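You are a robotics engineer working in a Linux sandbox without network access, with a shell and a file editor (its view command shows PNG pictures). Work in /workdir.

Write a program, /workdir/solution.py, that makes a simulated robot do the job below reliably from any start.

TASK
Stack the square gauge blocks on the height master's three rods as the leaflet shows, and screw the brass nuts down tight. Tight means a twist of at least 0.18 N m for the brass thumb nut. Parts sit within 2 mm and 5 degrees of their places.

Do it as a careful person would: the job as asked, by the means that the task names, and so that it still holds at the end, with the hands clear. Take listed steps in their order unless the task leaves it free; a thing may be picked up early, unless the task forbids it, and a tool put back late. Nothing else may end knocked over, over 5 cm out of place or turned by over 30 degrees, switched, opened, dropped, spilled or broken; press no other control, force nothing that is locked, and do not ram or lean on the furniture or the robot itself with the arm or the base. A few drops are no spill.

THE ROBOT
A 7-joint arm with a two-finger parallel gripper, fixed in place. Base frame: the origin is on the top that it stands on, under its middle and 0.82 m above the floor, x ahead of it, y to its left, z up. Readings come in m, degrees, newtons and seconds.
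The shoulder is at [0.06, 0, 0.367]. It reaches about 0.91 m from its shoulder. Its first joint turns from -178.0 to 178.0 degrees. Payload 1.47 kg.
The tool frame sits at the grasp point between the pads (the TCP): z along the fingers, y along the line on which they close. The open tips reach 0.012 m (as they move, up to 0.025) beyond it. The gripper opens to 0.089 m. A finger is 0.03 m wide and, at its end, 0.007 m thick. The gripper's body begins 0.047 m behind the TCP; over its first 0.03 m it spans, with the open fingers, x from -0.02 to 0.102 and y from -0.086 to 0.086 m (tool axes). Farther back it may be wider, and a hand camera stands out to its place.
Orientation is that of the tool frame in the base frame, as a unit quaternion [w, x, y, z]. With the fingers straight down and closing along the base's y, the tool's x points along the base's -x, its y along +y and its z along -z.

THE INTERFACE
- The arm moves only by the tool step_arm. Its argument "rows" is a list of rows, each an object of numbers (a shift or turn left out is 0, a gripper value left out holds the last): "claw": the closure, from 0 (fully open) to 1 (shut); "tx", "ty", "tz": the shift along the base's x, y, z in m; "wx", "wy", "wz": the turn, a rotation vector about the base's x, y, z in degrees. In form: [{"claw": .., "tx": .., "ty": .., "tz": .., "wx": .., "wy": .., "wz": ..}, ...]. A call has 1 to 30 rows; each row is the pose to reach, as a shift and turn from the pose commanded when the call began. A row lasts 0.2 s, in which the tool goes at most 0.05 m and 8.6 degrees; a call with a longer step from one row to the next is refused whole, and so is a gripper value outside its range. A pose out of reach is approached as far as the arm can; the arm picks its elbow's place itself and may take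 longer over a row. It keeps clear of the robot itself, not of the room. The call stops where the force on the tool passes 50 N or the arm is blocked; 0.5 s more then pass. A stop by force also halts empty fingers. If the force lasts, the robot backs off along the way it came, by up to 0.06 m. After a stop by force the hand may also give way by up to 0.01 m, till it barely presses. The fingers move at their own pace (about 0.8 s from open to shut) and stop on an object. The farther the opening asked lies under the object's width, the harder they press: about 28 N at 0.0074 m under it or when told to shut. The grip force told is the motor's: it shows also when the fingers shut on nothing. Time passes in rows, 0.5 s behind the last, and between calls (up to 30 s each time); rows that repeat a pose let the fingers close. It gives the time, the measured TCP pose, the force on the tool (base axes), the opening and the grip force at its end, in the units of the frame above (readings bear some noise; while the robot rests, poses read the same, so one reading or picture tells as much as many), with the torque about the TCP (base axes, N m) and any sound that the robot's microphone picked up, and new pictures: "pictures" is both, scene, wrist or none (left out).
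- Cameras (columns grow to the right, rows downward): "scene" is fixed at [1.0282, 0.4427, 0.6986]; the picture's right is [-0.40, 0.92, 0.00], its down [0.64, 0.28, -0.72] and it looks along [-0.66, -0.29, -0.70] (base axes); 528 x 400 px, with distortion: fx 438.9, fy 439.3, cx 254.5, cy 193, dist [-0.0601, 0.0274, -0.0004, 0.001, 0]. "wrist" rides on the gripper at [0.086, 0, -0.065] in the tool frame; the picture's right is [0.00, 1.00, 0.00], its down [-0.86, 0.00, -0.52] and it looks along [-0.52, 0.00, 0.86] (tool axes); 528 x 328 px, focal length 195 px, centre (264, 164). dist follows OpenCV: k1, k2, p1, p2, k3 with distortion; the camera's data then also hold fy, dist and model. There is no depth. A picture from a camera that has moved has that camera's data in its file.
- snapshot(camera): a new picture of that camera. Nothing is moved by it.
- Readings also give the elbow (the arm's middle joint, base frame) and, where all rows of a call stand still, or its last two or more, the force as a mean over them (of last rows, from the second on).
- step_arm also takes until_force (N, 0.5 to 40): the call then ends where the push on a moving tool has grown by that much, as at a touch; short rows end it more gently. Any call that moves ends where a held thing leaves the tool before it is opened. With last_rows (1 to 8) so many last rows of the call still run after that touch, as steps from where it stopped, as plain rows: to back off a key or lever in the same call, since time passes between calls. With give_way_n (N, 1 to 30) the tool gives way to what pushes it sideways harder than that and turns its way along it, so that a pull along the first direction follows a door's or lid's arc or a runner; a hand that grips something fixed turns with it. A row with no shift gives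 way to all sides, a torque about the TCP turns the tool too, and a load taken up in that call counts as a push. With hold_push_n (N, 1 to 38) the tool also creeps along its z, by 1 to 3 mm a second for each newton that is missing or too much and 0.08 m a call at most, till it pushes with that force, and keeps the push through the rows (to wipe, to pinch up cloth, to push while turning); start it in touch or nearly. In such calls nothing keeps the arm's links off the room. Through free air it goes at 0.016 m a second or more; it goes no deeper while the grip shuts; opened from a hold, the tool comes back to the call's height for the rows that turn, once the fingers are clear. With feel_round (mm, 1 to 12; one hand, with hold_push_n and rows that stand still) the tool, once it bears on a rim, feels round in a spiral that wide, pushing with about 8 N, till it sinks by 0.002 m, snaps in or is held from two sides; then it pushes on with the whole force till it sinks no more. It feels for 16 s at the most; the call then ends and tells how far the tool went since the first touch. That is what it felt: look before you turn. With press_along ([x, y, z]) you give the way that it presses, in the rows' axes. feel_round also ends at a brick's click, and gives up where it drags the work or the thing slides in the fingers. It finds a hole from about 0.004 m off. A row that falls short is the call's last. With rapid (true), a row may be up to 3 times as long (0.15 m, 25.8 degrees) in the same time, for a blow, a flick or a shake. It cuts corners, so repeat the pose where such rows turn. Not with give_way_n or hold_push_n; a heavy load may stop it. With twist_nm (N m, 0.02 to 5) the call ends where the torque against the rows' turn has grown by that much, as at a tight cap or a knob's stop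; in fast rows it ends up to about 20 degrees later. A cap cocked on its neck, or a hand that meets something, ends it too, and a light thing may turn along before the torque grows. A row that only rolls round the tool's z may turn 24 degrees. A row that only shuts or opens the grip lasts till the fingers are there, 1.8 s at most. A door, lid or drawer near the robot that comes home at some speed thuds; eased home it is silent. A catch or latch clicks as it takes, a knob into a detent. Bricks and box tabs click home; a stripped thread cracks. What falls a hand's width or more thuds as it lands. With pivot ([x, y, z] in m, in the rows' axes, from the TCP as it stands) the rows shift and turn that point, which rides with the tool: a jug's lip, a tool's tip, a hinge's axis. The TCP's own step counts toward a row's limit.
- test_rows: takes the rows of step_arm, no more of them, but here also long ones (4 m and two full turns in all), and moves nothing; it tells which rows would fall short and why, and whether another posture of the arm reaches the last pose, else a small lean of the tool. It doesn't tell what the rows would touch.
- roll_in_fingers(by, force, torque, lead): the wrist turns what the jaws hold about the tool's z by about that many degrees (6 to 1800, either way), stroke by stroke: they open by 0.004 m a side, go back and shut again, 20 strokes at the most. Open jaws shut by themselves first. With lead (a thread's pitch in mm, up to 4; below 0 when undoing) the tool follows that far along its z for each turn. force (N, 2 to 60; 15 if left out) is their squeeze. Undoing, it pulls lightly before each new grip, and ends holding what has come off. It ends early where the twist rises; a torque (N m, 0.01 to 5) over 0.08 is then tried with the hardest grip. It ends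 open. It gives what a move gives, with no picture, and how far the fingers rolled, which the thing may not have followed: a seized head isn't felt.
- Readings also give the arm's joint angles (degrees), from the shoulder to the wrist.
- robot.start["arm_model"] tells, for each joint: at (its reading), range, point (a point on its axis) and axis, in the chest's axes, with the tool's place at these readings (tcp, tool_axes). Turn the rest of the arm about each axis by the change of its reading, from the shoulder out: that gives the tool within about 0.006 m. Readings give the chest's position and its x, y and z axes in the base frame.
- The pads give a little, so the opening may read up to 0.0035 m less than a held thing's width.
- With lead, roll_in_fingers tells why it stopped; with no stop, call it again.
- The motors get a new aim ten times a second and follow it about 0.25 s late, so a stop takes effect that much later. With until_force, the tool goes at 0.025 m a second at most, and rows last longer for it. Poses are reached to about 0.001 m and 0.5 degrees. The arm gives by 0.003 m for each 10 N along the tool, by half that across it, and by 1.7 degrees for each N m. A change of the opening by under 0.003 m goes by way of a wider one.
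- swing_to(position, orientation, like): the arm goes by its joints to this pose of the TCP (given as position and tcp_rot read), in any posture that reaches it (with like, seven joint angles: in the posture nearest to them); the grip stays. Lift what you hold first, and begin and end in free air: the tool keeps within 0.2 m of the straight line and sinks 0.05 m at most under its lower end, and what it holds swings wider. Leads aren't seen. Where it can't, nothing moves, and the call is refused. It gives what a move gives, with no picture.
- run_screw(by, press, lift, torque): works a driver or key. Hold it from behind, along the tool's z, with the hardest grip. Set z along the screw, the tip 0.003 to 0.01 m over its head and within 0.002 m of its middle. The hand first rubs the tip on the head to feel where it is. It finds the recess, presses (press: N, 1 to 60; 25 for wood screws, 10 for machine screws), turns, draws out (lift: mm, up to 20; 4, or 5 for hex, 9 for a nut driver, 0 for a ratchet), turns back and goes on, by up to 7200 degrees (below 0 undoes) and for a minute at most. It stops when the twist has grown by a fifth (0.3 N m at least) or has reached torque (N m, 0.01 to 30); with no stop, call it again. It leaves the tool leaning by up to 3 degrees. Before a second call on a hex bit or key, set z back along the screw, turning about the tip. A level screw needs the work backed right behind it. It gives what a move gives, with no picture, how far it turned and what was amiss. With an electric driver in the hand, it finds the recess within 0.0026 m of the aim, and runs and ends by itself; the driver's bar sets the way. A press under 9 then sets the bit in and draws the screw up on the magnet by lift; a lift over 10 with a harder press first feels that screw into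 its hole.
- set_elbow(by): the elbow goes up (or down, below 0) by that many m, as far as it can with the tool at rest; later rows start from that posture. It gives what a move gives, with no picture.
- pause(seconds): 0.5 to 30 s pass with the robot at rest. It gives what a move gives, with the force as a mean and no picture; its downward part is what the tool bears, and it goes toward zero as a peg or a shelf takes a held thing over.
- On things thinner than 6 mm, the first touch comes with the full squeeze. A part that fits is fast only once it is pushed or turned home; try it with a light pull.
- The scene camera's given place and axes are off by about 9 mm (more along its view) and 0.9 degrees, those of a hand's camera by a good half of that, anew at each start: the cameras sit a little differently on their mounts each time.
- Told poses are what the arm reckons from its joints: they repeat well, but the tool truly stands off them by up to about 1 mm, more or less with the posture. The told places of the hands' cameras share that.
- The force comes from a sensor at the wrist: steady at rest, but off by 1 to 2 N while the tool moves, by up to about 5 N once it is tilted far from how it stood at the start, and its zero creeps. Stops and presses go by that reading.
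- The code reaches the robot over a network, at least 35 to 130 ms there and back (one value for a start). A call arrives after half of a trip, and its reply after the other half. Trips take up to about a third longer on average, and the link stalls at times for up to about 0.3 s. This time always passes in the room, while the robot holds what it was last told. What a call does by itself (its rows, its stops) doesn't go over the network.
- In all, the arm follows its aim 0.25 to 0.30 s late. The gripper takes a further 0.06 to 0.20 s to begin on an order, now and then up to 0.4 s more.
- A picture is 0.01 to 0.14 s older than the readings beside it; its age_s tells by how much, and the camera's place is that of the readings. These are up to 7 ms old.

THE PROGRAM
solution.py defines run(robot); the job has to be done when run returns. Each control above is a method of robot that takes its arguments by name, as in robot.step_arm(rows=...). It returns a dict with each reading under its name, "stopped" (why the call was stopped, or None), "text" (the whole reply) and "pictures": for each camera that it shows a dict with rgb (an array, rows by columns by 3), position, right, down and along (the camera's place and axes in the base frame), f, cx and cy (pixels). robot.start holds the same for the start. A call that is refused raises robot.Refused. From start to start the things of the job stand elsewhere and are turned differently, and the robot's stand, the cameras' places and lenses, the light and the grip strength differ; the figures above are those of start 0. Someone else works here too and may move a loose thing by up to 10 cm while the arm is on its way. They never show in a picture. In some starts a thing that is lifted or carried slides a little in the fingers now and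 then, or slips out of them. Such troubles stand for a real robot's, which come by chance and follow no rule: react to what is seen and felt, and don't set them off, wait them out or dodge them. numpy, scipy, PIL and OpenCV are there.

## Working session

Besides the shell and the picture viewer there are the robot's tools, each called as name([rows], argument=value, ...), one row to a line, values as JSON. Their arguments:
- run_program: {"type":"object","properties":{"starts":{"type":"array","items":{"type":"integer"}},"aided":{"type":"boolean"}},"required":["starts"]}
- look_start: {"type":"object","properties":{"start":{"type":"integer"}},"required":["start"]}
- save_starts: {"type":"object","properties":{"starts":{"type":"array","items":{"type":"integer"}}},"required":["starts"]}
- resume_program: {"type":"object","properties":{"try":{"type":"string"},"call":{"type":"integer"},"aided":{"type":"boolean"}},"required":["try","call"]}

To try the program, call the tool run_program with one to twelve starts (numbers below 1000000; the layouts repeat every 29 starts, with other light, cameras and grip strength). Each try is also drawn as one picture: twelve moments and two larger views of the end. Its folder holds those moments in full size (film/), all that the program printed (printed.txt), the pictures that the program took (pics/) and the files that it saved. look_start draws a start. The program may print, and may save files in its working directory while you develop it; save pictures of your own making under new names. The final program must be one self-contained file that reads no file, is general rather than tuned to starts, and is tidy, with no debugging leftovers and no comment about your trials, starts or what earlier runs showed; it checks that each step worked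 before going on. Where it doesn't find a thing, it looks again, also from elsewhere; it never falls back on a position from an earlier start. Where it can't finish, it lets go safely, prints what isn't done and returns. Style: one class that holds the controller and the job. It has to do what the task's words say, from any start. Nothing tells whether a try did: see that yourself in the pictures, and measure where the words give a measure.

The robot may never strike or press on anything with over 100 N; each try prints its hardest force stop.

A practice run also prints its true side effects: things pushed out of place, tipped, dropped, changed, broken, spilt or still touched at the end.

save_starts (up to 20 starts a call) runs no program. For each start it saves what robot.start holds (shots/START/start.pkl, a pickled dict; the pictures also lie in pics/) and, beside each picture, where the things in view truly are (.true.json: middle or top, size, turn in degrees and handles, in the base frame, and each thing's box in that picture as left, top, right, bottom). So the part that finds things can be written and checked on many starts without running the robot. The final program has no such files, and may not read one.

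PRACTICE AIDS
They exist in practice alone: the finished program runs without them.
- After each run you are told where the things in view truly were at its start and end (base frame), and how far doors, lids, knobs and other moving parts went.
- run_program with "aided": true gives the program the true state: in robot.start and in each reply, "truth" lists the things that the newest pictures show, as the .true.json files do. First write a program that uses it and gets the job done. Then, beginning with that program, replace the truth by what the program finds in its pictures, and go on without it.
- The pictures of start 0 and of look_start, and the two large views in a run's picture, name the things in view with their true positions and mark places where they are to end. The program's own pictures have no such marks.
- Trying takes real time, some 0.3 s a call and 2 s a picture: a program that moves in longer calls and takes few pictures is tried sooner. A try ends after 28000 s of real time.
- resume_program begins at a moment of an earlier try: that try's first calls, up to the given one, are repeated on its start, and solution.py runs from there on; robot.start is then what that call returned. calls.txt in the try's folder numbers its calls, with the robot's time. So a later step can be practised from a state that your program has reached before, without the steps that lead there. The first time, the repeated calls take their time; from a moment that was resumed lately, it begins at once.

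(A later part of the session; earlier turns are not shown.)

```bash
cd /workdir; cat -n dev/sol.py | sed -n 1,420p
```

```text
     1	"""Stack the gauge blocks on the height master's rods and screw the thumb nuts down tight.
     2	
     3	Lengths are in m and angles in degrees. A pose is a 4 x 4 matrix in the robot's base frame.
     4	"""
     5	import warnings
     6	from functools import cache
     7	from itertools import product
     8	from types import SimpleNamespace as Record
     9	
    10	import cv2
    11	import numpy as np
    12	from numpy.linalg import inv, norm
    13	from scipy.ndimage import maximum_filter
    14	from scipy.optimize import least_squares, linear_sum_assignment
    15	from scipy.spatial import Delaunay, cKDTree
    16	from scipy.spatial.transform import Rotation
    17	
    18	# The kit. The leaflet's steps give each material in turn, with its heights from the short rod to the tall one.
    19	STEPS = [("steel", (0.020, 0.030, 0.050)), ("ceramic", (0.015, 0.025, 0.035)),
    20	         ("carbide", (0.010, 0.015, 0.020)), ("brass", (0.014, 0.014, 0.014))]
    21	LOOKS = {"steel": (0.8, 0.0), "ceramic": (1.15, 0.0), "carbide": (0.45, 0.0), "brass": (0.7, 0.6)}  # tone, yellowness
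    22	BLOCK_WIDTH, NUT_WIDTH = 0.024, 0.026
    23	BASE_SIZE = np.array([0.21, 0.072, 0.023])
    24	RODS = [(-0.068, 0.080), (0.0, 0.105), (0.068, 0.140)]  # place along the base, height of the top
    25	ROD_WIDTH, PITCH = 0.006, 0.001
    26	THREAD_LEAD_IN = 0.0055  # how far a nut slips over its rod before the thread takes
    27	TIGHT = 0.18
    28	LEAFLET_SIZE, LEAFLET_LEAN = np.array([0.42, 0.004, 0.305]), 30
    29	PRINTED_NUTS = [(-0.116, 0.130), (-0.064, 0.095), (-0.025, 0.102), (0.015, 0.116),
    30	                (0.082, 0.069), (0.127, 0.069), (0.171, 0.069)]  # along and up the leaflet from the middle of its foot
    31	
    32	# The hand. Its body is a set of boxes in the tool frame; a finger's boxes are given as half width,
    33	# thickness outward from the pad, and extent along z from the fingertip.
    34	BODY = [((-0.026, 0.026), (-0.054, 0.054), (-0.090, -0.047)), ((-0.040, 0.040), (-0.054, 0.054), (-0.160, -0.090)),
    35	        ((-0.048, 0.048), (-0.048, 0.048), (-0.260, -0.160)), ((-0.059, -0.026), (-0.020, 0.020), (-0.125, -0.080)),
    36	        ((0.036, 0.090), (-0.007, 0.007), (-0.128, -0.086)), ((0.070, 0.113), (-0.016, 0.016), (-0.100, -0.058))]
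    37	FINGER = [(0.0155, 0.007, -0.045, 0.0), (0.0155, 0.014, -0.050, -0.008), (0.015, 0.025, -0.072, -0.036),
    38	          (0.012, 0.037, -0.080, -0.049), (0.007, 0.050, -0.095, -0.062)]
    39	PAD_HALF, PAD_LENGTH, TIP = 0.0155, 0.037, 0.025
    40	OPEN, AJAR = 0.0888, 0.036
    41	SIDE_STIFFNESS = 2000.0
    42	
    43	UP = np.array([0.0, 0.0, 1.0])
    44	CORNERS = np.array(list(product((-1, 1), repeat=3)))
    45	
    46	
    47	def frame(at=(0, 0, 0), yaw=0.0, pitch=0.0, roll=0.0):
    48	    pose = np.eye(4)
    49	    pose[:3, :3] = Rotation.from_euler("ZYX", [yaw, pitch, roll], degrees=True).as_matrix()
    50	    pose[:3, 3] = at
    51	    return pose
    52	
    53	
    54	def hand(at, heading, tilt):
    55	    """Tool pose with the camera toward `heading` and the fingers leaning that way by `tilt`."""
    56	    return frame(at, heading, -tilt, 180)
    57	
    58	
    59	def shifted(pose, by):
    60	    pose = pose.copy()
    61	    pose[:3, 3] += by
    62	    return pose
    63	
    64	
    65	def carry(pose, points):
    66	    return points @ pose[:3, :3].T + pose[:3, 3]
    67	
    68	
    69	def heading_of(vector):
    70	    return np.degrees(np.arctan2(vector[1], vector[0]))
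    71	
    72	
    73	def wrap(angle, period=360):
    74	    return (angle + period / 2) % period - period / 2
    75	
    76	
    77	def turn_between(start, end):
    78	    return Rotation.from_matrix(end[:3, :3] @ start[:3, :3].T).as_rotvec(degrees=True)
    79	
    80	
    81	def level_grid(middle, reach, step):
    82	    side = np.arange(-reach, reach + step / 2, step)
    83	    return np.dstack(np.meshgrid(side, side, [0.0])) + middle
    84	
    85	
    86	def box(pose, size, margin=0.0):
    87	    return Record(pose=pose, size=np.array(size), margin=margin)
    88	
    89	
    90	@cache
    91	def shell(*size):
    92	    """Points on the surface of a box about the origin."""
    93	    spacing = 0.005 if max(size) < 0.25 else 0.015
    94	    grid = np.array(list(product(*(np.linspace(-1, 1, int(np.ceil(s / spacing)) + 1) for s in size))))
    95	    return grid[np.abs(grid).max(1) == 1] * size / 2
    96	
    97	
    98	def hides(solid, eye, points):
    99	    """Whether the box stands between the eye and each point."""
   100	    start, ends = carry(inv(solid.pose), eye), carry(inv(solid.pose), points)
   101	    hits = (np.array([-0.5, 0.5])[:, None, None] * solid.size - start) / (ends - start + 1e-12)
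   102	    return np.maximum(hits.min(0).max(1), 0) < np.minimum(hits.max(0).min(1), 1)
   103	
   104	
   105	@cache
   106	def hand_boxes(gap):
   107	    """Middles and half sizes of the hand's boxes in the tool frame."""
   108	    boxes, tip = list(BODY), np.interp(gap, [0.024, 0.04, 0.06, OPEN], [TIP, 0.0243, 0.021, 0.012])
   109	    for (half, out, back, front), side in product(FINGER, (-1, 1)):
   110	        boxes.append(((-half, half), sorted((side * gap / 2, side * (gap / 2 + out))), (tip + back, tip + front)))
   111	    return np.mean(boxes, axis=2), np.ptp(boxes, axis=2) / 2
   112	
   113	
   114	@cache
   115	def grips(length, height, is_round):
   116	    """Ways to hold a part between two upright faces, best first: cost, and tool pose about the part's middle."""
   117	    across = 0.004 if is_round else length / 2
   118	    face = np.array([(x, 0, z) for x in np.arange(0.0005 - across, across, 0.001)
   119	                     for z in np.arange(-0.001 if is_round else 0.0005 - height / 2, height / 2, 0.001)])
   120	    found = []
   121	    for tilt, x, z in product((0, 12, 24, 35, 45, 55), np.arange(-0.0365, 0.012, 0.0035),
   122	                              np.arange(0.003 - height / 2, height / 2, 0.003)):
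   123	        tool = hand((x, 0, z), 0, tilt) @ frame((PAD_HALF, 0, -TIP))
   124	        local = carry(inv(tool), face)
   125	        covered = face[(np.abs(local[:, 0]) < PAD_HALF) & (local[:, 2] < TIP) & (local[:, 2] > TIP - PAD_LENGTH)]
   126	        area = len(covered) * (3 if is_round else 1)
   127	        if area >= 45 and local[:, 2].min() > -0.012:
   128	            off_middle = covered[:, 0].mean() / across
   129	            found.append((0.5 * (tilt / 30) ** 2 + 100 / min(area, 400) + 3 * off_middle ** 2
   130	                          + 20 * abs(x + PAD_HALF), tool))
   131	    return sorted(found, key=lambda entry: entry[0])
   132	
   133	
   134	def camera_pose(picture):
   135	    pose = frame(picture["position"])
   136	    pose[:3, :3] = np.transpose([picture["right"], picture["down"], picture["along"]])
   137	    return pose
   138	
   139	
   140	def read(image, pixels):
   141	    """The image's values at these pixels, NaN outside it."""
   142	    places = np.clip(pixels, -1e4, 1e4).astype(np.float32).reshape(-1, 2)
   143	    rows = np.resize(places, (len(places) // 1000 + 1, 1000, 2))
   144	    values = cv2.remap(image, rows, None, cv2.INTER_LINEAR, borderValue=(np.nan,) * 4)
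   145	    return values.reshape(-1, *image.shape[2:])[:len(places)].reshape(pixels.shape[:-1] + image.shape[2:])
   146	
   147	
   148	class HeightMasterJob:
   149	    def __init__(self, robot):
   150	        self.robot = robot
   151	        model, chest = robot.start["arm_model"], np.array(robot.start["chest position"])
   152	        self.arm = Record(at=np.array(model["at"]), limits=np.transpose(model["range"]), points=model["point"] + chest,
   153	                          axes=model["axis"] / norm(model["axis"], axis=1, keepdims=True),
   154	                          tool=frame(model["tcp"] + chest))
   155	        self.arm.tool[:3, :3] = Rotation.from_matrix(np.transpose(model["tool_axes"])).as_matrix()
   156	        self.note(robot.start)
   157	        self.claw = 0.0
   158	        self.mount = inv(self.tool) @ camera_pose(robot.start["pictures"]["wrist"])
   159	        self.lens = np.eye(4)  # the hand camera's true pose in the frame of its told one
   160	        self.base = self.leaflet = self.held = self.table = None
   161	        self.unreachable = []
   162	        self.parts, stacks = [], [BASE_SIZE[2]] * len(RODS)
   163	        for kind, heights in STEPS:
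   164	            width = NUT_WIDTH if kind == "brass" else BLOCK_WIDTH
   165	            for rod, height in enumerate(heights):
   166	                self.parts.append(Record(kind=kind, is_nut=kind == "brass", size=np.array([width, width, height]),
   167	                                         rod=rod, seat=stacks[rod], pose=None, last_seen=None, margin=0.001,
   168	                                         on_rod=False, done=False))
   169	                stacks[rod] += height
   170	        self.map_room()
   171	
   172	    # ----------------------------------------------------------------- the job
   173	
   174	    def run(self):
   175	        try:
   176	            self.survey()
   177	            for part in self.parts:
   178	                self.assemble(part)
   179	                if part.is_nut:
   180	                    self.screw_down(part)
   181	                part.done = True
   182	        except (RuntimeError, self.robot.Refused) as trouble:
   183	            print("Stopped:", trouble)
   184	            print("Not done:", ", ".join(self.name(part) for part in self.parts if not part.done))
   185	        self.withdraw()
   186	
   187	    @staticmethod
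   188	    def name(part):
   189	        what = "brass nut" if part.is_nut else f"{part.size[2] * 1000:.0f} mm {part.kind} block"
   190	        return f"{what} for rod {part.rod + 1}"
   191	
   192	    def assemble(self, part):
   193	        """Bring a part onto its rod, by way of a free place on the table if no one grip serves both ends."""
   194	        for _ in range(10):
   195	            if part.pose is None:
   196	                self.search(part)
   197	            direct = self.plan_onto_rod(part)
   198	            plan = direct or self.plan_onto_table(part)
   199	            if plan is None:
   200	                raise RuntimeError(f"there is no way to take hold of the {self.name(part)}")
   201	            if not self.pick_up(part, plan.pick):
   202	                continue
   203	            if direct and self.put_on_rod(part, plan.place):
   204	                return
   205	            if self.held:
   206	                self.put_down(plan.pick if direct else plan.place)
   207	        raise RuntimeError(f"the {self.name(part)} would not go on")
   208	
   209	    def withdraw(self):
   210	        self.set_gap(AJAR)
   211	        self.nudge(UP * np.clip(0.25 - self.tool[2, 3], 0, 0.15), until_force=10)
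   212	
   213	    # ----------------------------------------------------------------- handling
   214	
   215	    def rod_pose(self, rod, height):
   216	        return self.base @ frame((RODS[rod][0], 0, height))
   217	
   218	    def pick_up(self, part, access):
   219	        self.set_gap(AJAR)
   220	        if not self.approach(access):
   221	            return False
   222	        planned = part.pose
   223	        if not self.look_again(part):
   224	            return False
   225	        if abs(turn_between(planned, part.pose)[2]) > 8 or norm((part.pose - planned)[:3, 3]) > 0.004:
   226	            return False
   227	        grasp = part.pose @ inv(planned) @ access.pose
   228	        self.glide(shifted(grasp, access.way_out))
   229	        if not self.glide(grasp, until_force=6) or norm((self.tool - grasp)[:3, 3]) > 0.003:
   230	            self.nudge(access.way_out)
   231	            self.lose(part)
   232	            return False
   233	        self.set_gap(0)
   234	        if abs(self.gap - part.size[0]) > 0.002:
   235	            self.set_gap(max(AJAR, self.gap + 0.008))
   236	            self.nudge(access.way_out)
   237	            self.lose(part)
   238	            return False
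   239	        offset = carry(inv(self.tool), part.pose[:3, 3]) * (1, 0, 1)
   240	        self.held = Record(part=part, pose=inv(access.grip))
   241	        self.held.pose[:3, 3] = offset
   242	        self.held.hole = self.held_hole()
   243	        self.lose(part)
   244	        self.nudge(access.way_out, pace=0.02)
   245	        return self.held is not None
   246	
   247	    def lose(self, part):
   248	        """Forget where a part lies."""
   249	        part.last_seen, part.pose = part.pose[:3, 3], None
   250	        self.map_room()
   251	
   252	    def held_pose(self):
   253	        return self.tool @ self.held.pose
   254	
   255	    def held_bottom(self):
   256	        return self.held_pose()[2, 3] - self.held.part.size[2] / 2
   257	
   258	    def let_go(self, pose):
   259	        part, self.held = self.held.part, None
   260	        part.pose = pose
   261	        self.set_gap(AJAR)
   262	        self.map_room()
   263	
   264	    def put_down(self, access):
   265	        """Set the held part down on the table."""
   266	        if not self.approach(access):
   267	            return
   268	        self.glide(access.pose, until_force=4)
   269	        if self.held and not self.stopped:
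   270	            self.nudge(-0.004 * UP, until_force=4)
   271	        if self.held:
   272	            pose = self.held_pose()
   273	            self.let_go(frame((*pose[:2, 3], self.held.part.size[2] / 2), heading_of(pose[:3, 1])))
   274	        self.nudge(access.way_out)
   275	
   276	    def put_on_rod(self, part, access):
   277	        if not self.approach(access):
   278	            return False
   279	        self.allow_for_slide()
   280	        top = RODS[part.rod][1]
   281	        rest = top - THREAD_LEAD_IN if part.is_nut else part.seat
   282	        side = access.pose @ inv(access.grip)
   283	        above = shifted(side, UP * (top + 0.008 + part.size[2] / 2 - side[2, 3])) @ inv(self.held.pose)
   284	        self.glide(above)
   285	        seated = self.held and self.lower_over_rod(top, rest)
   286	        if seated:
   287	            part.on_rod = True
   288	            self.let_go(frame(self.held_pose()[:3, 3], heading_of(self.base[:3, 0])))
   289	        self.nudge(UP * (above[2, 3] + 0.012 - self.tool[2, 3]))
   290	        return bool(seated)
   291	
   292	    def lower_over_rod(self, top, rest):
   293	        """Lower the held part till it stands at the height `rest`, easing it sideways as the rod asks."""
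   294	        free = self.force
   295	        for _ in range(8):
   296	            entered = self.held_bottom() < top - 0.003
   297	            goal = rest - 0.005 if entered or rest > top - 0.01 else top - 0.009
   298	            touched = not self.nudge(UP * (goal - self.held_bottom()), until_force=5)
   299	            if not self.held:
   300	                return False
   301	            if touched and self.held_bottom() < rest + 0.002:
   302	                return self.held_bottom() > rest - 0.004
   303	            if touched and self.held_bottom() > top - 0.003:
   304	                self.feel_for_hole()
   305	            else:
   306	                self.nudge((self.force - free) * (1, 1, 0) / SIDE_STIFFNESS)
   307	            if not self.held or self.held_bottom() < rest - 0.004:
   308	                return False
   309	        return False
   310	
   311	    def feel_for_hole(self):
   312	        self.step([{}] * 3, hold_push_n=8, feel_round=5, press_along=[0, 0, -1])
   313	
   314	    def allow_for_slide(self):
   315	        self.held.now = self.held_hole()
   316	
   317	    def screw_down(self, nut):
   318	        """Run the nut down in strokes of the wrist, then twist it home."""
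   319	        rod = self.rod_pose(nut.rod, nut.seat + 0.004 + TIP)[:3, 3]
   320	        rod[:2] = nut.pose[:2, 3]
   321	        self.map_room(without=nut)
   322	        first, stroke = self.free_stroke(rod)
   323	        start = hand(rod, first, 0)
   324	        self.set_gap(AJAR)
   325	        access = self.access(start, 0.04 * UP)
   326	        if not (access and self.approach(access) and self.glide(start, until_force=6)):
   327	            raise RuntimeError(f"the hand cannot get at the {self.name(nut)}")
   328	        needed = 360 * (RODS[nut.rod][1] - THREAD_LEAD_IN - nut.seat) / PITCH
   329	        turned = 0.0
   330	        while turned < needed + 1080:
   331	            turned += self.twist(start, stroke, 24, 0.08)
   332	            if self.stopped and turned > needed - 540:
   333	                break
   334	        else:
   335	            raise RuntimeError(f"the {self.name(nut)} does not come down on its stack")
   336	        bore = False
   337	        for _ in range(3):
   338	            self.twist(start, 100, 4, TIGHT + 0.02)
   339	            bore = bore or self.stopped
   340	        self.twist(start, 100, 4, 0.4)
   341	        self.set_gap(AJAR)
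   342	        self.nudge(0.05 * UP)
   343	        nut.pose = self.rod_pose(nut.rod, nut.seat + nut.size[2] / 2)
   344	        self.map_room()
   345	        if not bore:
   346	            print(f"The fingers slid on the {self.name(nut)} before it was felt to be tight.")
   347	
   348	    def free_stroke(self, at):
   349	        """The heading to start from and the longest clockwise turn about `at` that keeps the hand clear."""
   350	        headings = self.bearing(at) + np.arange(130, -131, -10)
   351	        clear = [self.clearance(hand(at, heading, 0), AJAR) > 0.002 for heading in headings]
   352	        runs = [(j - i, -i) for i in range(len(clear)) for j in range(i, len(clear)) if all(clear[i:j + 1])]
   353	        length, first = max(runs, default=(0, 0))
   354	        if length < 4:
   355	            raise RuntimeError("there is no room to turn the nut")
   356	        return headings[-first], 10 * length
   357	
   358	    def twist(self, start, angle, pace, torque):
   359	        """Grip the nut anew at the pose `start` and turn it clockwise; gives how far the hand went."""
   360	        def behind():
   361	            return -wrap(heading_of(self.tool[:3, 0]) - heading_of(start[:3, 0]) + 150) + 150
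   362	
   363	        self.set_gap(AJAR)
   364	        self.nudge(turn=behind() * UP, turn_pace=24)
   365	        self.glide(start)
   366	        self.set_gap(0)
   367	        if abs(self.gap - NUT_WIDTH) > 0.002:
   368	            raise RuntimeError("the nut is not between the fingers")
   369	        self.nudge(-UP * PITCH * angle / 360, -angle * UP, turn_pace=pace, twist_nm=torque)
   370	        return behind()
   371	
   372	    # ----------------------------------------------------------------- planning
   373	
   374	    def solids(self):
   375	        """Everything known to stand in the room, as boxes."""
   376	        solids = [box(frame((0.002, 0.04, 0.08)), (0.29, 0.36, 0.042), 0.004),
   377	                  box(frame((*self.arm.points[0, :2], 0.27)), (0.11, 0.11, 0.34), 0.012)]
   378	        if self.leaflet is not None:
   379	            board = self.leaflet @ frame(roll=-LEAFLET_LEAN) @ frame(UP * LEAFLET_SIZE[2] / 2)
   380	            solids.append(box(board, LEAFLET_SIZE, 0.007))
   381	        if self.base is not None:
   382	            solids.append(box(self.base @ frame(UP * BASE_SIZE[2] / 2), BASE_SIZE))
   383	            solids += [box(self.rod_pose(rod, top / 2), (ROD_WIDTH, ROD_WIDTH, top), 0.001)
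   384	                       for rod, (_, top) in enumerate(RODS)]
   385	        return solids + [part for part in self.parts if part.pose is not None]
   386	
   387	    def map_room(self, without=None):
   388	        """Renew the points that the hand keeps clear of, and the height below which the room is unknown."""
   389	        self.cloud = np.vstack([np.insert(carry(solid.pose, shell(*solid.size)), 3, solid.margin, axis=1)
   390	                                for solid in self.solids() if solid is not without])
   391	        self.floor = 0.27 if self.leaflet is None else 0.05 if self.table is None else 0.0
   392	
   393	    def clearance(self, pose, gap, load=None):
   394	        """The least distance from the hand, and from what it carries, to anything in the room."""
   395	        middles, halves = hand_boxes(round(gap, 3))
   396	        least = (carry(pose, middles)[:, 2] - halves @ np.abs(pose[2, :3])).min() - self.floor
   397	        local = carry(inv(pose), self.cloud[:, :3])
   398	        near = (np.abs(local - (0.027, 0, -0.095)) < (0.125, 0.13, 0.2)).all(1)
   399	        local, margins = local[near], self.cloud[near, 3]
   400	        apart = norm(np.maximum(np.abs(local[:, None] - middles) - halves, 0), axis=2).min(1)
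   401	        if load:
   402	            outside = np.maximum(np.abs(carry(inv(load.pose), local)) - load.part.size / 2, 0)
   403	            apart = np.minimum(apart, norm(outside, axis=1))
   404	        return (apart - margins).min(initial=min(least, 0.03))
   405	
   406	    def access(self, pose, way_out, grip=None, load=None):
   407	        """How the arm gets to `pose` along a straight line, and how awkward that is; None if it cannot."""
   408	        hover = shifted(pose, way_out)
   409	        if any(norm((hover - other)[:3, 3]) < 0.03 and norm(turn_between(hover, other)) < 8
   410	               for other in self.unreachable):
   411	            return None
   412	        joints = self.posture(hover)
   413	        deep = None if joints is None else self.posture(pose, joints)
   414	        if deep is None or np.abs(deep - joints).max() > 50:
   415	            return None
   416	        room = []
   417	        for share in np.linspace(0, 1, int(norm(way_out) / 0.012) + 2):
   418	            room.append(self.clearance(shifted(pose, share * way_out), AJAR, load if share else None))
   419	            if room[-1] < 0.002:
   420	                return None
```

```bash
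cd /workdir; cat -n dev/sol.py | sed -n 420,900p
```

```text
   420	                return None
   421	        strain = (max(abs(deep[2]), abs(deep[4]) / 2) / 60) ** 2 + max(abs(joints[6]) - 140, 0) / 100 \
   422	            + max(deep[3] - 160, 50 - deep[3], 0) / 20
   423	        return Record(pose=pose, way_out=way_out, grip=grip, joints=joints,
   424	                      cost=strain + 2 * np.mean(np.clip(1 - np.array(room) / 0.012, 0, 1) ** 2))
   425	
   426	    def sides(self, pose, part):
   427	        """The upright part's frames between whose y faces the fingers may close."""
   428	        return [pose @ frame(yaw=yaw) for yaw in range(0, 360, 30 if part.is_nut else 90)]
   429	
   430	    def plan(self, part, goals, lift):
   431	        """The best grip that takes a part from where it lies to one of `goals`, coming down by `lift`."""
   432	        self.map_room(without=part)
   433	        best = None
   434	        for cost, grip in grips(part.size[0], part.size[2], part.is_nut):
   435	            if best and cost + 0.3 > best.cost:
   436	                break
   437	            load = Record(part=part, pose=inv(grip))
   438	            picks = [self.access(side @ grip, -0.07 * (side @ grip)[:3, 2], grip, load)
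   439	                     for side in self.sides(part.pose, part)]
   440	            if not any(picks):
   441	                continue
   442	            places = [self.access(goal @ grip, lift * UP, grip) for goal in goals]
   443	            for pick, place in product(filter(None, picks), filter(None, places)):
   444	                total = cost + pick.cost + place.cost + np.abs(pick.joints - place.joints).max() / 1000
   445	                if best is None or total < best.cost:
   446	                    best = Record(cost=total, pick=pick, place=place)
   447	        self.map_room()
   448	        return best
   449	
   450	    def plan_onto_rod(self, part):
   451	        top = RODS[part.rod][1]
   452	        rest = top - THREAD_LEAD_IN if part.is_nut else part.seat
   453	        return self.plan(part, self.sides(self.rod_pose(part.rod, rest + part.size[2] / 2), part), top + 0.03 - rest)
   454	
   455	    def plan_onto_table(self, part):
   456	        return None
   457	
   458	    # ----------------------------------------------------------------- seeing
   459	
   460	    def survey(self):
   461	        """Find the base, the leaflet and the parts, and learn how the hand camera really sits."""
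   462	        self.nudge(UP * max(0.35 - self.tool[2, 3], 0))
   463	        views = self.find_base()
   464	        bearing = self.bearing(self.base[:3, 3])
   465	        for swing, reach, heading, tilt in ((22, 0.45, 90, 31), (10, 0.58, 30, 31), (20, 0.3, -60, 15)):
   466	            views += self.look(self.polar(bearing + swing, reach), bearing + heading, tilt, 0.42)
   467	        self.align_on_base(views)
   468	        self.find_leaflet(views)
   469	        views += self.look_round_base()
   470	        for gate in (0.02, 0.01, 0.005, 0.003):
   471	            self.adjust(self.find_holes(views, gate)[:10], calibrate=True)
   472	        self.fit_base(views)
   473	        self.find_leaflet(views)
   474	        self.take_stock(views, calibrate=True)
   475	        self.fit_base(views)
   476	        known = [part.pose[:3, 3] for part in self.parts if part.pose is not None]
   477	        self.table = Delaunay(np.vstack([carry(self.base, CORNERS * BASE_SIZE / 2), *known])[:, :2])
   478	        self.map_room()
   479	
   480	    def polar(self, bearing, reach):
   481	        return carry(frame(self.arm.points[0] * (1, 1, 0), bearing), np.array([reach, 0, 0.02]))
   482	
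   483	    def look_round_base(self):
   484	        middle = carry(self.base, BASE_SIZE[2] * UP)
   485	        return [view for heading, tilt, distance in ((-145, 10, 0.25), (-85, 0, 0.24), (-30, 12, 0.27),
   486	                                                     (30, 0, 0.24), (85, 12, 0.27), (145, 5, 0.25))
   487	                for view in self.look(middle, self.bearing(middle) + heading, tilt, distance)]
   488	
   489	    def viewpoint(self, target, heading, tilt, distance):
   490	        """A reachable tool pose, and its joints, from which the camera faces `target`; None if there is none."""
   491	        for extra in (0, 0.03, 0.06, 0.1, 0.15):
   492	            camera = hand(target, heading, tilt) @ self.mount
   493	            camera[:3, 3] = target - camera[:3, 2] * (distance + extra)
   494	            pose = camera @ inv(self.mount)
   495	            if self.clearance(pose, OPEN) >= 0.028:
   496	                joints = self.posture(pose)
   497	                if joints is not None and joints[3] < 168:
   498	                    return pose, joints
   499	        return None
   500	
   501	    def look(self, target, heading, tilt, distance):
   502	        """Go and look at `target`; gives a list that holds the view, or none if the arm cannot get there."""
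   503	        self.set_gap(OPEN)
   504	        viewpoint = self.viewpoint(target, heading, tilt, distance)
   505	        return [self.snap()] if viewpoint and self.travel(*viewpoint) else []
   506	
   507	    def snap(self):
   508	        picture = self.robot.snapshot(camera="wrist")["pictures"]["wrist"]
   509	        view = Record(told=camera_pose(picture), focal=picture["f"], rgb=picture["rgb"].astype(np.float32),
   510	                      centre=np.array([picture["cx"], picture["cy"]]) - 0.5, dots=None)
   511	        view.grey = cv2.GaussianBlur(view.rgb.mean(2), (5, 5), 0.6)
   512	        view.fingers = np.zeros_like(view.grey)
   513	        for middle, half in zip(*hand_boxes(round(self.gap, 3))):
   514	            corners = middle + CORNERS * (half + 0.003)
   515	            if corners[:, 2].max() > -0.05:
   516	                corners[:, 2] = np.maximum(corners[:, 2], -0.06)
   517	                outline = cv2.convexHull(self.pixels(view, carry(self.tool, corners)).astype(np.int32))
   518	                cv2.fillConvexPoly(view.fingers, outline, np.nan)
   519	        return view
   520	
   521	    def eye(self, view):
   522	        return carry(view.told, self.lens[:3, 3])
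   523	
   524	    def pixels(self, view, points):
   525	        local = carry(inv(view.told @ self.lens), points)
   526	        return local[..., :2] / np.maximum(local[..., 2:], 1e-3) * view.focal + view.centre
   527	
   528	    def at_height(self, view, pixels, height):
   529	        """Where the lines of sight through these pixels reach that height."""
   530	        camera = view.told @ self.lens
   531	        rays = np.insert((pixels - view.centre) / view.focal, 2, 1, axis=-1) @ camera[:3, :3].T
   532	        return camera[:3, 3] + rays * (height - camera[2, 3]) / rays[..., 2:]
   533	
   534	    def sample(self, view, image, points):
   535	        """The image's values at these points of the room, NaN where they are out of view."""
   536	        return read(image + view.fingers, self.pixels(view, points))
   537	
   538	    def in_sight(self, view, points):
   539	        """Whether the view shows level faces at these points, steeply enough and with nothing large before them."""
   540	        eye = self.eye(view)
   541	        shown = np.isfinite(self.sample(view, view.grey, points))
   542	        shown &= eye[2] - points[:, 2] > 0.57 * norm(eye - points, axis=1)
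   543	        for solid in self.solids():
   544	            if solid.size.max() > 0.2:
   545	                shown &= ~hides(box(solid.pose, solid.size + (0.016, 0.016, 0.004)), eye, points)
   546	        return shown
   547	
   548	    def find_base(self):
   549	        """Look down from high up, first where the scene camera points, till a dark bar of the base's size shows."""
   550	        scene = camera_pose(self.robot.start["pictures"]["scene"])
   551	        aim = self.bearing(scene[:3, 3] - scene[:3, 2] * scene[2, 3] / scene[2, 2])
   552	        for swing in (0, -50, 50, -100, 100):
   553	            middle = self.polar(aim + swing, 0.43)
   554	            views = [view for heading in (-90, 0, 90) for view in self.look(middle, aim + swing + heading, 25, 0.42)]
   555	            score, pose = self.match_base(views, middle, 0.3, range(0, 180, 4)) if views else (0, None)
   556	            if score > 0.5:
   557	                self.base = pose
   558	                return views
   559	        raise RuntimeError("the height master's base is not to be seen")
   560	
   561	    def match_base(self, views, middle, reach, yaws):
   562	        """How well, and at which pose, a dark bar with a light surround fits the views."""
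   563	        step, rim = 0.003, 44
   564	        grid = level_grid((*middle[:2], BASE_SIZE[2]), reach + rim * step, step)
   565	        plan = np.nanmedian([np.log(self.sample(view, view.grey, grid) / np.percentile(view.grey, 80) + 0.05)
   566	                             for view in views], axis=0)
   567	        plan = cv2.morphologyEx(np.nan_to_num(plan, nan=-0.7).astype(np.float32), cv2.MORPH_OPEN, np.ones((6, 6)))
   568	        half, inner, found = BASE_SIZE[:2] / 2, np.s_[rim:-rim, rim:-rim], []
   569	        for yaw in yaws:
   570	            local = carry(frame(yaw=-yaw), level_grid((0, 0, 0), rim * step, step))[..., :2]
   571	            within = np.abs(local) < half - 0.002
   572	            zones = [within.all(2)] + [(np.abs(side * local[..., axis] - half[axis] - 0.01) < 0.008)
   573	                                       & within[..., 1 - axis] for axis, side in product((0, 1), (-1, 1))]
   574	            inside, *around = (cv2.filter2D(plan, -1, zone / zone.sum())[inner] for zone in zones)
   575	            score = (np.min(around, axis=0) + np.mean(around, axis=0)) / 2 - inside
   576	            found.append((score.max(), yaw, *grid[inner].reshape(-1, 3)[score.argmax(), :2]))
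   577	        score, yaw, x, y = max(found)
   578	        return score, frame((x, y, 0), yaw)
   579	
   580	    def align_on_base(self, views):
   581	        """Take out most of the camera's mounting error, so that the views agree on where the base is."""
   582	        ends = np.array([(-0.08, 0, BASE_SIZE[2]), (0.08, 0, BASE_SIZE[2])])
   583	        marks = [Record(at=at, seen=[]) for at in carry(self.base, ends)]
   584	        yaws = heading_of(self.base[:3, 0]) + np.arange(-5, 6)
   585	        for view in views:
   586	            score, pose = self.match_base([view], self.base[:3, 3], 0.04, yaws)
   587	            for mark, at in zip(marks, carry(pose, ends)):
   588	                if score > 0.5:
   589	                    mark.seen.append((view, self.pixels(view, at)))
   590	        self.adjust(marks, calibrate=True, noise=1.5)
   591	        self.base = self.match_base(views, self.base[:3, 3], 0.04, yaws)[1]
   592	
   593	    def fit_outline(self, views, solid, stages, dark=False):
   594	        """Shift and turn a box till the rim of its top lies on edges in the views; gives strength and pose."""
   595	        pose, half = solid.pose, solid.size / 2
   596	        normals = np.array([(1, 0, 0), (-1, 0, 0), (0, 1, 0), (0, -1, 0)])
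   597	        rim = (normals[:, None] + np.linspace(-0.8, 0.8, 16 if dark else 7)[:, None] * np.cross(normals, UP)[:, None]
   598	               + UP) * half
   599	        probes = rim[:, :, None] + np.array([-0.0011, 0.0011, 0.006, 0.011][:4 if dark else 2])[:, None] \
   600	            * normals[:, None, None]
   601	        for shift, turn in stages:
   602	            shifts = np.linspace(-shift, shift, 9 if shift else 1)
   603	            poses = [pose @ frame(yaw=yaw) for yaw in np.linspace(-turn, turn, 9 if shift else 31)]
   604	            poses = np.array([shifted(turned, pose[:3, :2] @ by) for turned in poses for by in product(shifts, shifts)])
   605	            points = np.einsum("pij,snkj->psnki", poses[:, :3, :3], probes) + poses[:, None, None, None, :3, 3]
   606	            score, total = np.zeros(len(poses)), 1e-9
   607	            for view in views:
   608	                eye = carry(inv(pose), self.eye(view)) - half * UP
   609	                values = self.sample(view, view.grey, points)
   610	                rise = values[..., 1] - values[..., 0]
   611	                use = np.isfinite(values).all((0, 3))
   612	                if dark:
   613	                    use &= (normals @ eye < np.abs(normals) @ half - 0.1 * eye[2])[:, None]
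   614	                    rise = np.where(values[..., 2:].min(3) > values[..., 0] + rise / 2, np.maximum(rise, 0), 0)
   615	                else:
   616	                    rise = np.abs(np.nanmean(rise, axis=2, keepdims=True))
   617	                weight = use / norm(eye) ** 2
   618	                score += np.nansum(weight * np.sqrt(rise), axis=(1, 2))
   619	                total += weight.sum()
   620	            pose = poses[score.argmax()]
   621	        return score.max() / total, pose
   622	
   623	    def fit_base(self, views):
   624	        """Fit the base to its outline, with its x axis toward the tall rod: the lettering then runs along -y."""
   625	        yaws = heading_of(self.base[:3, 0]) + np.arange(-4, 5)
   626	        rough = self.match_base(views, self.base[:3, 3], 0.02, yaws)[1]
   627	        lift = frame(UP * (BASE_SIZE[2] / 2 - 0.001))
   628	        stages = ((0.008, 3), (0.003, 1.2), (0.0012, 0.5), (0.0004, 0.16))
   629	        strength, pose = self.fit_outline(views, box(rough @ lift, BASE_SIZE), stages, dark=True)
   630	        self.base = pose @ inv(lift)
   631	        strip = np.array(list(product(np.arange(-0.09, 0.09, 0.001), np.arange(0.016, 0.031, 0.001), BASE_SIZE[2:])))
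   632	        right, left = (np.nanmedian([np.nanstd(self.sample(view, view.grey, carry(self.base, strip * (1, side, 1))))
   633	                                     for view in views]) for side in (-1, 1))
   634	        if left > right:
   635	            self.base = self.base @ frame(yaw=180)
   636	        self.map_room()
   637	        return strength
   638	
   639	    def find_leaflet(self, views):
   640	        """Place the leaning leaflet by the brass nuts that are printed on it."""
   641	        step, lean = 0.005, frame(roll=-LEAFLET_LEAN)
   642	        grid = level_grid(self.base[:3, 3], 0.65, step)
   643	        spots = carry(lean, np.insert(PRINTED_NUTS, 1, 0, axis=1))
   644	        tints = [np.minimum(view.rgb[..., 0], 1.3 * view.rgb[..., 1]) - view.rgb[..., 2] for view in views]
   645	        tints = [cv2.GaussianBlur(np.clip(tint - 20, 0, 50), (0, 0), 1.5) for tint in tints]
   646	        layers = [np.sqrt(np.nan_to_num(np.nanmedian([self.sample(view, tint, grid + spot * UP)
   647	                                                      for view, tint in zip(views, tints)], axis=0))) for spot in spots]
   648	        found = []
   649	        for yaw in range(360):
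   650	            score = np.mean([cv2.warpAffine(layer, np.array([[1, 0, -x], [0, 1, -y]]), layer.shape)
   651	                             for layer, (x, y, _) in zip(layers, carry(frame(yaw=yaw), spots) / step)], axis=0)
< truncated lines 233-247 >
....log(ring / soft))
   667	        peaks = np.argwhere(((depth > 0.06) & (depth == maximum_filter(depth, 11)))[8:-8, 8:-8]) + 8
   668	        dots = np.zeros((len(peaks), 3))
   669	        for dot, (row, col) in zip(dots, peaks):
   670	            near = np.s_[row - 6:row + 7, col - 6:col + 7]
   671	            weight = np.nan_to_num(np.maximum(0.6 * ring[row, col] + 0.4 * soft[row, col] - plan[near], 0)) + 1e-9
   672	            dot[:] = np.average(grid[near].reshape(-1, 3), axis=0, weights=weight.ravel())
   673	        return self.pixels(view, dots), depth[tuple(peaks.T)]
   674	
   675	    def find_holes(self, views, gate):
   676	        """Places at the heights of the parts' tops on which dark dots of several views agree, surest first."""
   677	        for view in views:
   678	            if view.dots is None:
   679	                eye = self.eye(view)
   680	                view.dots, view.marked = self.dark_dots(view, (*eye[:2], 0.022), min(1.4 * eye[2], 0.45))
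   681	        views = [view for view in views if len(view.dots)]
   682	        seeds = [np.zeros((0, 3))]
   683	        for view, height in product(views, np.arange(0.009, 0.052, max(0.0025, gate / 2))):
   684	            points = self.at_height(view, view.dots, height)
   685	            seeds.append(points[self.in_sight(view, points)])
   686	        seeds = np.vstack(seeds)
   687	        support, chances, nearest = np.zeros(len(seeds)), np.ones(len(seeds)), []
   688	        for view in views:
   689	            coarseness = norm(seeds - self.eye(view), axis=1) / view.focal
   690	            miss, index = cKDTree(view.dots).query(self.pixels(view, seeds))
   691	            miss *= coarseness / (gate + coarseness / 2)
   692	            weight = self.in_sight(view, seeds) * np.minimum(0.0013 / coarseness, 1)
   693	            support += weight * np.maximum(1 - miss ** 2, 0) * np.minimum(view.marked[index] / 0.2, 1)
   694	            chances += weight
   695	            nearest.append(np.where((miss < 1) & (weight > 0), index, -1))
   696	        score, nearest, holes = support / chances, np.transpose(nearest), []
   697	        while score.max(initial=0) > 0.25:
   698	            best = score.argmax()
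   699	            seen = [(view, view.dots[index]) for view, index in zip(views, nearest[best]) if index >= 0]
   700	            if len(seen) > 1:
   701	                holes.append(Record(at=seeds[best], score=score[best], seen=seen))
   702	            score[((nearest == nearest[best]) & (nearest >= 0)).sum(1) > 0.4 * (nearest >= 0).sum(1)] = 0
   703	            score[norm(seeds[:, :2] - seeds[best, :2], axis=1) < 0.02] = 0
   704	        return holes
   705	
   706	    def adjust(self, marks, calibrate=False, noise=0.4):
   707	        """Move the marks, and the camera on its mount if asked, till the marks fall where they were seen."""
   708	        spread = np.array([0.004, 0.004, 0.008, 0.5, 0.5, 0.5])
   709	        sightings = {}
   710	        for index, mark in enumerate(marks):
   711	            for view, pixel in mark.seen:
   712	                sightings.setdefault(id(view), []).append((view, index, pixel))
   713	        groups = [(group[0][0], [entry[1] for entry in group], np.array([entry[2] for entry in group]))
   714	                  for group in sightings.values()]
   715	
   716	        def misfit(values):
   717	            if calibrate:
   718	                self.lens = frame(values[:3] * spread[:3], *values[3:6] * spread[3:])
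   719	            points = values[6:].reshape(-1, 3) / 1000
   720	            return np.concatenate([values[:6] * noise] + [(self.pixels(view, points[indices]) - pixels).ravel()
   721	                                                          for view, indices, pixels in groups])
   722	
   723	        lens = np.r_[self.lens[:3, 3], Rotation.from_matrix(self.lens[:3, :3]).as_euler("ZYX", degrees=True)]
   724	        values = np.r_[lens / spread, np.ravel([mark.at for mark in marks]) * 1000]
   725	        values = least_squares(misfit, values, loss="soft_l1", f_scale=noise, max_nfev=25).x
   726	        misfit(values)
   727	        for mark, at in zip(marks, values[6:].reshape(-1, 3) / 1000):
   728	            mark.at = at
   729	
   730	    def well_seen(self, at, views):
   731	        """Whether these views show a place closely, and from sides far enough apart to tell its height."""
   732	        rays = np.array([self.eye(view) - at for view in views if self.in_sight(view, at[None])[0]]).reshape(-1, 3)
   733	        if (norm(rays, axis=1) < 0.33).sum() < 2 or len(rays) < 3:
   734	            return False
   735	        slopes, weights = rays[:, :2] / rays[:, 2:], (0.2 / norm(rays, axis=1)) ** 2
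   736	        return weights @ norm(slopes - np.average(slopes, axis=0, weights=weights), axis=1) ** 2 > 0.2
   737	
   738	    def inspect(self, at, views):
   739	        """Add views of a place, each from a side that is still missing, till it is well seen."""
   740	        if self.well_seen(at, views):
   741	            return
   742	        sides = [(self.bearing(at) + heading, tilt) for heading in range(-135, 181, 45) for tilt in (5, 31, 50)]
   743	        sides = [(side, viewpoint[0]) for side in sides if (viewpoint := self.viewpoint(at, *side, 0.21))]
   744	        for _ in range(min(5, len(sides))):
   745	            rays = [self.eye(view) - at for view in views if self.in_sight(view, at[None])[0]]
   746	            rays = np.array([ray / norm(ray) for ray in rays if norm(ray) < 0.33]).reshape(-1, 3)
   747	            worth = [norm(rays + (pose @ self.mount)[:3, 2], axis=1).min(initial=0.6)
   748	                     - norm(turn_between(self.tool, pose)) / 900 - 2 * (pose @ self.mount)[2, 3] for _, pose in sides]
   749	            views += self.look(at, *sides.pop(int(np.argmax(worth)))[0], 0.21)
   750	            if self.well_seen(at, views):
   751	                return
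   752	
   753	    def appearance(self, hole):
   754	        """The tone of a top against the table round it, and its yellowness, in the views with the least glint."""
   755	        circle = np.array([carry(frame(yaw=yaw), np.array([1.0, 0, 0])) for yaw in range(0, 360, 15)])
   756	        looks = []
   757	        for view, _ in hole.seen:
   758	            red, green, blue = np.nanmedian(read(view.rgb, self.pixels(view, hole.at + 0.0085 * circle)), axis=0)
   759	            around = np.vstack([hole.at * (1, 1, 0) + radius * circle for radius in (0.04, 0.06)])
   760	            table = np.nanpercentile(self.sample(view, view.grey, around), 70)
   761	            looks.append(((red + green + blue) / 3 / table, (red - blue) / (red + 1)))
   762	        tones, yellows = np.transpose(looks)
   763	        return np.nanpercentile(tones, 25), np.nanpercentile(yellows, 75)
   764	
   765	    def take_stock(self, views, calibrate=False):
   766	        """Look closely at every hole that the views hint at, and tell the parts apart by height and colour."""
   767	        loose = [part for part in self.parts if not part.on_rod]
   768	        for hole in self.find_holes(views, 0.003):
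   769	            known = any(part.pose is not None and norm(part.pose[:2, 3] - hole.at[:2]) < 0.005 for part in loose)
   770	            if hole.score > 0.35 and not known:
   771	                self.inspect(hole.at, views)
   772	        holes = [hole for hole in self.find_holes(views, 0.002) if hole.score > 0.4 and len(hole.seen) > 2]
   773	        self.adjust(holes, calibrate)
   774	        for part in loose:
   775	            if part.pose is not None:
   776	                same = [hole for hole in holes if norm(part.pose[:2, 3] - hole.at[:2]) < 0.005]
   777	                holes = [hole for hole in holes if not any(hole is other for other in same)]
   778	                if not same and self.well_seen(carry(part.pose, UP * part.size[2] / 2), views):
   779	                    self.lose(part)
   780	        missing = [part for part in loose if part.pose is None]
   781	        misfit = np.zeros((len(holes), len(missing)))
   782	        for row, hole in zip(misfit, holes):
   783	            tone, yellow = hole.looks = self.appearance(hole)
   784	            row[:] = [((hole.at[2] + 0.0008 - part.size[2]) / 0.0012) ** 2 + (np.log(tone / LOOKS[part.kind][0]) / 0.2) ** 2
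   785	                      + ((yellow - LOOKS[part.kind][1]) / 0.2) ** 2 + (1 - hole.score) * 5 for part in missing]
   786	        for row, column in zip(*linear_sum_assignment(np.minimum(np.nan_to_num(misfit, nan=15), 15))):
   787	            if misfit[row, column] < 15:
   788	                hole, part = holes[row], missing[column]
   789	                part.pose = frame((*hole.at[:2], part.size[2] / 2))
   790	                part.hole, part.misfit = hole, misfit[row, column]
   791	                self.fit_yaw(part, [view for view, _ in hole.seen])
   792	        self.map_room()
   793	
   794	    def fit_yaw(self, part, views):
   795	        if not part.is_nut:
   796	            part.pose = self.fit_outline(views, part, ((0, 45), (0, 4)))[1]
   797	
   798	    def search(self, part):
   799	        """Look for a part with fresh eyes: round where it was last, then over the whole table."""
   800	        middle = carry(self.base, 0.02 * UP)
   801	        bearing, reach = self.bearing(middle), norm(middle[:2] - self.arm.points[0, :2])
   802	        places = [] if part.last_seen is None else [np.r_[part.last_seen[:2], 0.02]]
   803	        places += [self.polar(bearing + swing, far) for swing, far in
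   804	                   ((0, reach), (0, 0.25), (0, 0.65), (20, 0.5), (-18, 0.5), (35, 0.25), (-35, 0.25), (15, 0.7))]
   805	        for place in places:
   806	            views = []
   807	            self.inspect(place, views)
   808	            self.take_stock(views)
   809	            if part.pose is not None:
   810	                return
   811	        raise RuntimeError(f"the {self.name(part)} is not to be found")
   812	
   813	    def hole_near(self, view, expected, reach):
   814	        """The pixel of the most marked dark dot within `reach` of where a hole is expected, or None."""
   815	        dots, marked = self.dark_dots(view, expected, reach)
   816	        return dots[marked.argmax()] if marked.max(initial=0) > 0.12 else None
   817	
   818	    def look_again(self, part):
   819	        """Check from close by that a part still lies where it was, and renew its pose."""
   820	        view = self.snap()
   821	        bore = carry(part.pose, UP * (part.size[2] / 2 - 0.0008))
   822	        pixel = self.hole_near(view, bore, 0.002)
   823	        if pixel is None:
   824	            self.lose(part)
   825	            return False
   826	        part.pose = shifted(part.pose, self.at_height(view, pixel, bore[2]) - bore)
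   827	        self.fit_yaw(part, [view])
   828	        return True
   829	
   830	    def held_hole(self):
   831	        """Where the held part's hole shows, as a point on the plane of its top in the part's frame, or None."""
   832	        view, pose = self.snap(), self.held_pose()
   833	        bore = carry(pose, UP * (self.held.part.size[2] / 2 - 0.0008))
   834	        pixel = self.hole_near(view, bore, 0.015)
   835	        return None if pixel is None else carry(inv(pose), self.at_height(view, pixel, bore[2]))
   836	
   837	    # ----------------------------------------------------------------- the arm
   838	
   839	    def note(self, reply):
   840	        self.reply, self.stopped = reply, reply["stopped"]
   841	        self.tool = frame(reply["position"])
   842	        self.tool[:3, :3] = Rotation.from_quat(np.roll(reply["tcp_rot"], -1)).as_matrix()
   843	        self.joints, self.gap = np.array(reply["joint angles"]), reply["finger_gap"]
   844	        self.force = np.array(reply["wrist_force"])
   845	
   846	    def moved(self, reply):
   847	        """Take in a move's reply; gives whether the move ran through with its load."""
   848	        self.note(reply)
   849	        if self.held and self.gap < self.held.part.size[0] - 0.005:
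   850	            self.held.part.last_seen, self.held = self.held_pose()[:3, 3], None
   851	            return False
   852	        return not self.stopped
   853	
   854	    def step(self, rows, **guards):
   855	        return self.moved(self.robot.step_arm(rows=[dict(row, claw=self.claw) for row in rows], **guards))
   856	
   857	    def set_gap(self, gap):
   858	        claw = float(np.clip(1 - gap / OPEN, 0, 1))
   859	        if claw != self.claw:
   860	            self.claw = claw
   861	            self.step([{}])
   862	
   863	    def nudge(self, shift=(0, 0, 0), turn=(0, 0, 0), pace=0.04, turn_pace=8, **guards):
   864	        """Move in a straight line by this shift and turn; gives whether the move ran through."""
   865	        count = int(np.ceil(max(norm(shift) / pace, norm(turn) / turn_pace, 1)))
   866	        return self.step([dict(zip(("tx", "ty", "tz", "wx", "wy", "wz"), (np.r_[shift, turn] * row / count).tolist()))
   867	                          for row in range(1, count + 1)], **guards)
   868	
   869	    def glide(self, pose, **guards):
   870	        return self.nudge((pose - self.tool)[:3, 3], turn_between(self.tool, pose), **guards)
   871	
   872	    def approach(self, access):
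   873	        hover = shifted(access.pose, access.way_out)
   874	        loaded = self.held is not None
   875	        if self.travel(hover, access.joints):
   876	            return True
   877	        if loaded == (self.held is not None):
   878	            self.unreachable.append(hover)
   879	        return False
   880	
   881	    def travel(self, pose, joints):
   882	        """Swing to a pose, rising first and coming down last as far as it takes to stay clear."""
   883	        for rise, drop in sorted(product((0, 0.04, 0.08, 0.13, 0.2), repeat=2), key=sum):
   884	            up, over = shifted(self.tool, rise * UP), shifted(pose, drop * UP)
   885	            start = self.posture(up, self.joints) if rise else self.joints
   886	            end = self.posture(over, joints) if drop else joints
   887	            if start is None or end is None or not self.swing_is_clear(start, end):
   888	                continue
   889	            if rise and not self.glide(up):
   890	                return False
   891	            try:
   892	                reply = self.robot.swing_to(position=over[:3, 3].tolist(), like=end.tolist(), orientation=np.roll(
   893	                    Rotation.from_matrix(over[:3, :3]).as_quat(), 1).tolist())
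   894	            except self.robot.Refused:
   895	                return False
   896	            return self.moved(reply) and (not drop or self.glide(pose)) and norm((self.tool - pose)[:3, 3]) < 0.005
   897	        return False
   898	
   899	    def swing_is_clear(self, start, end):
   900	        count = int(np.clip(np.abs(end - start).max() / 3, 12, 60))
```

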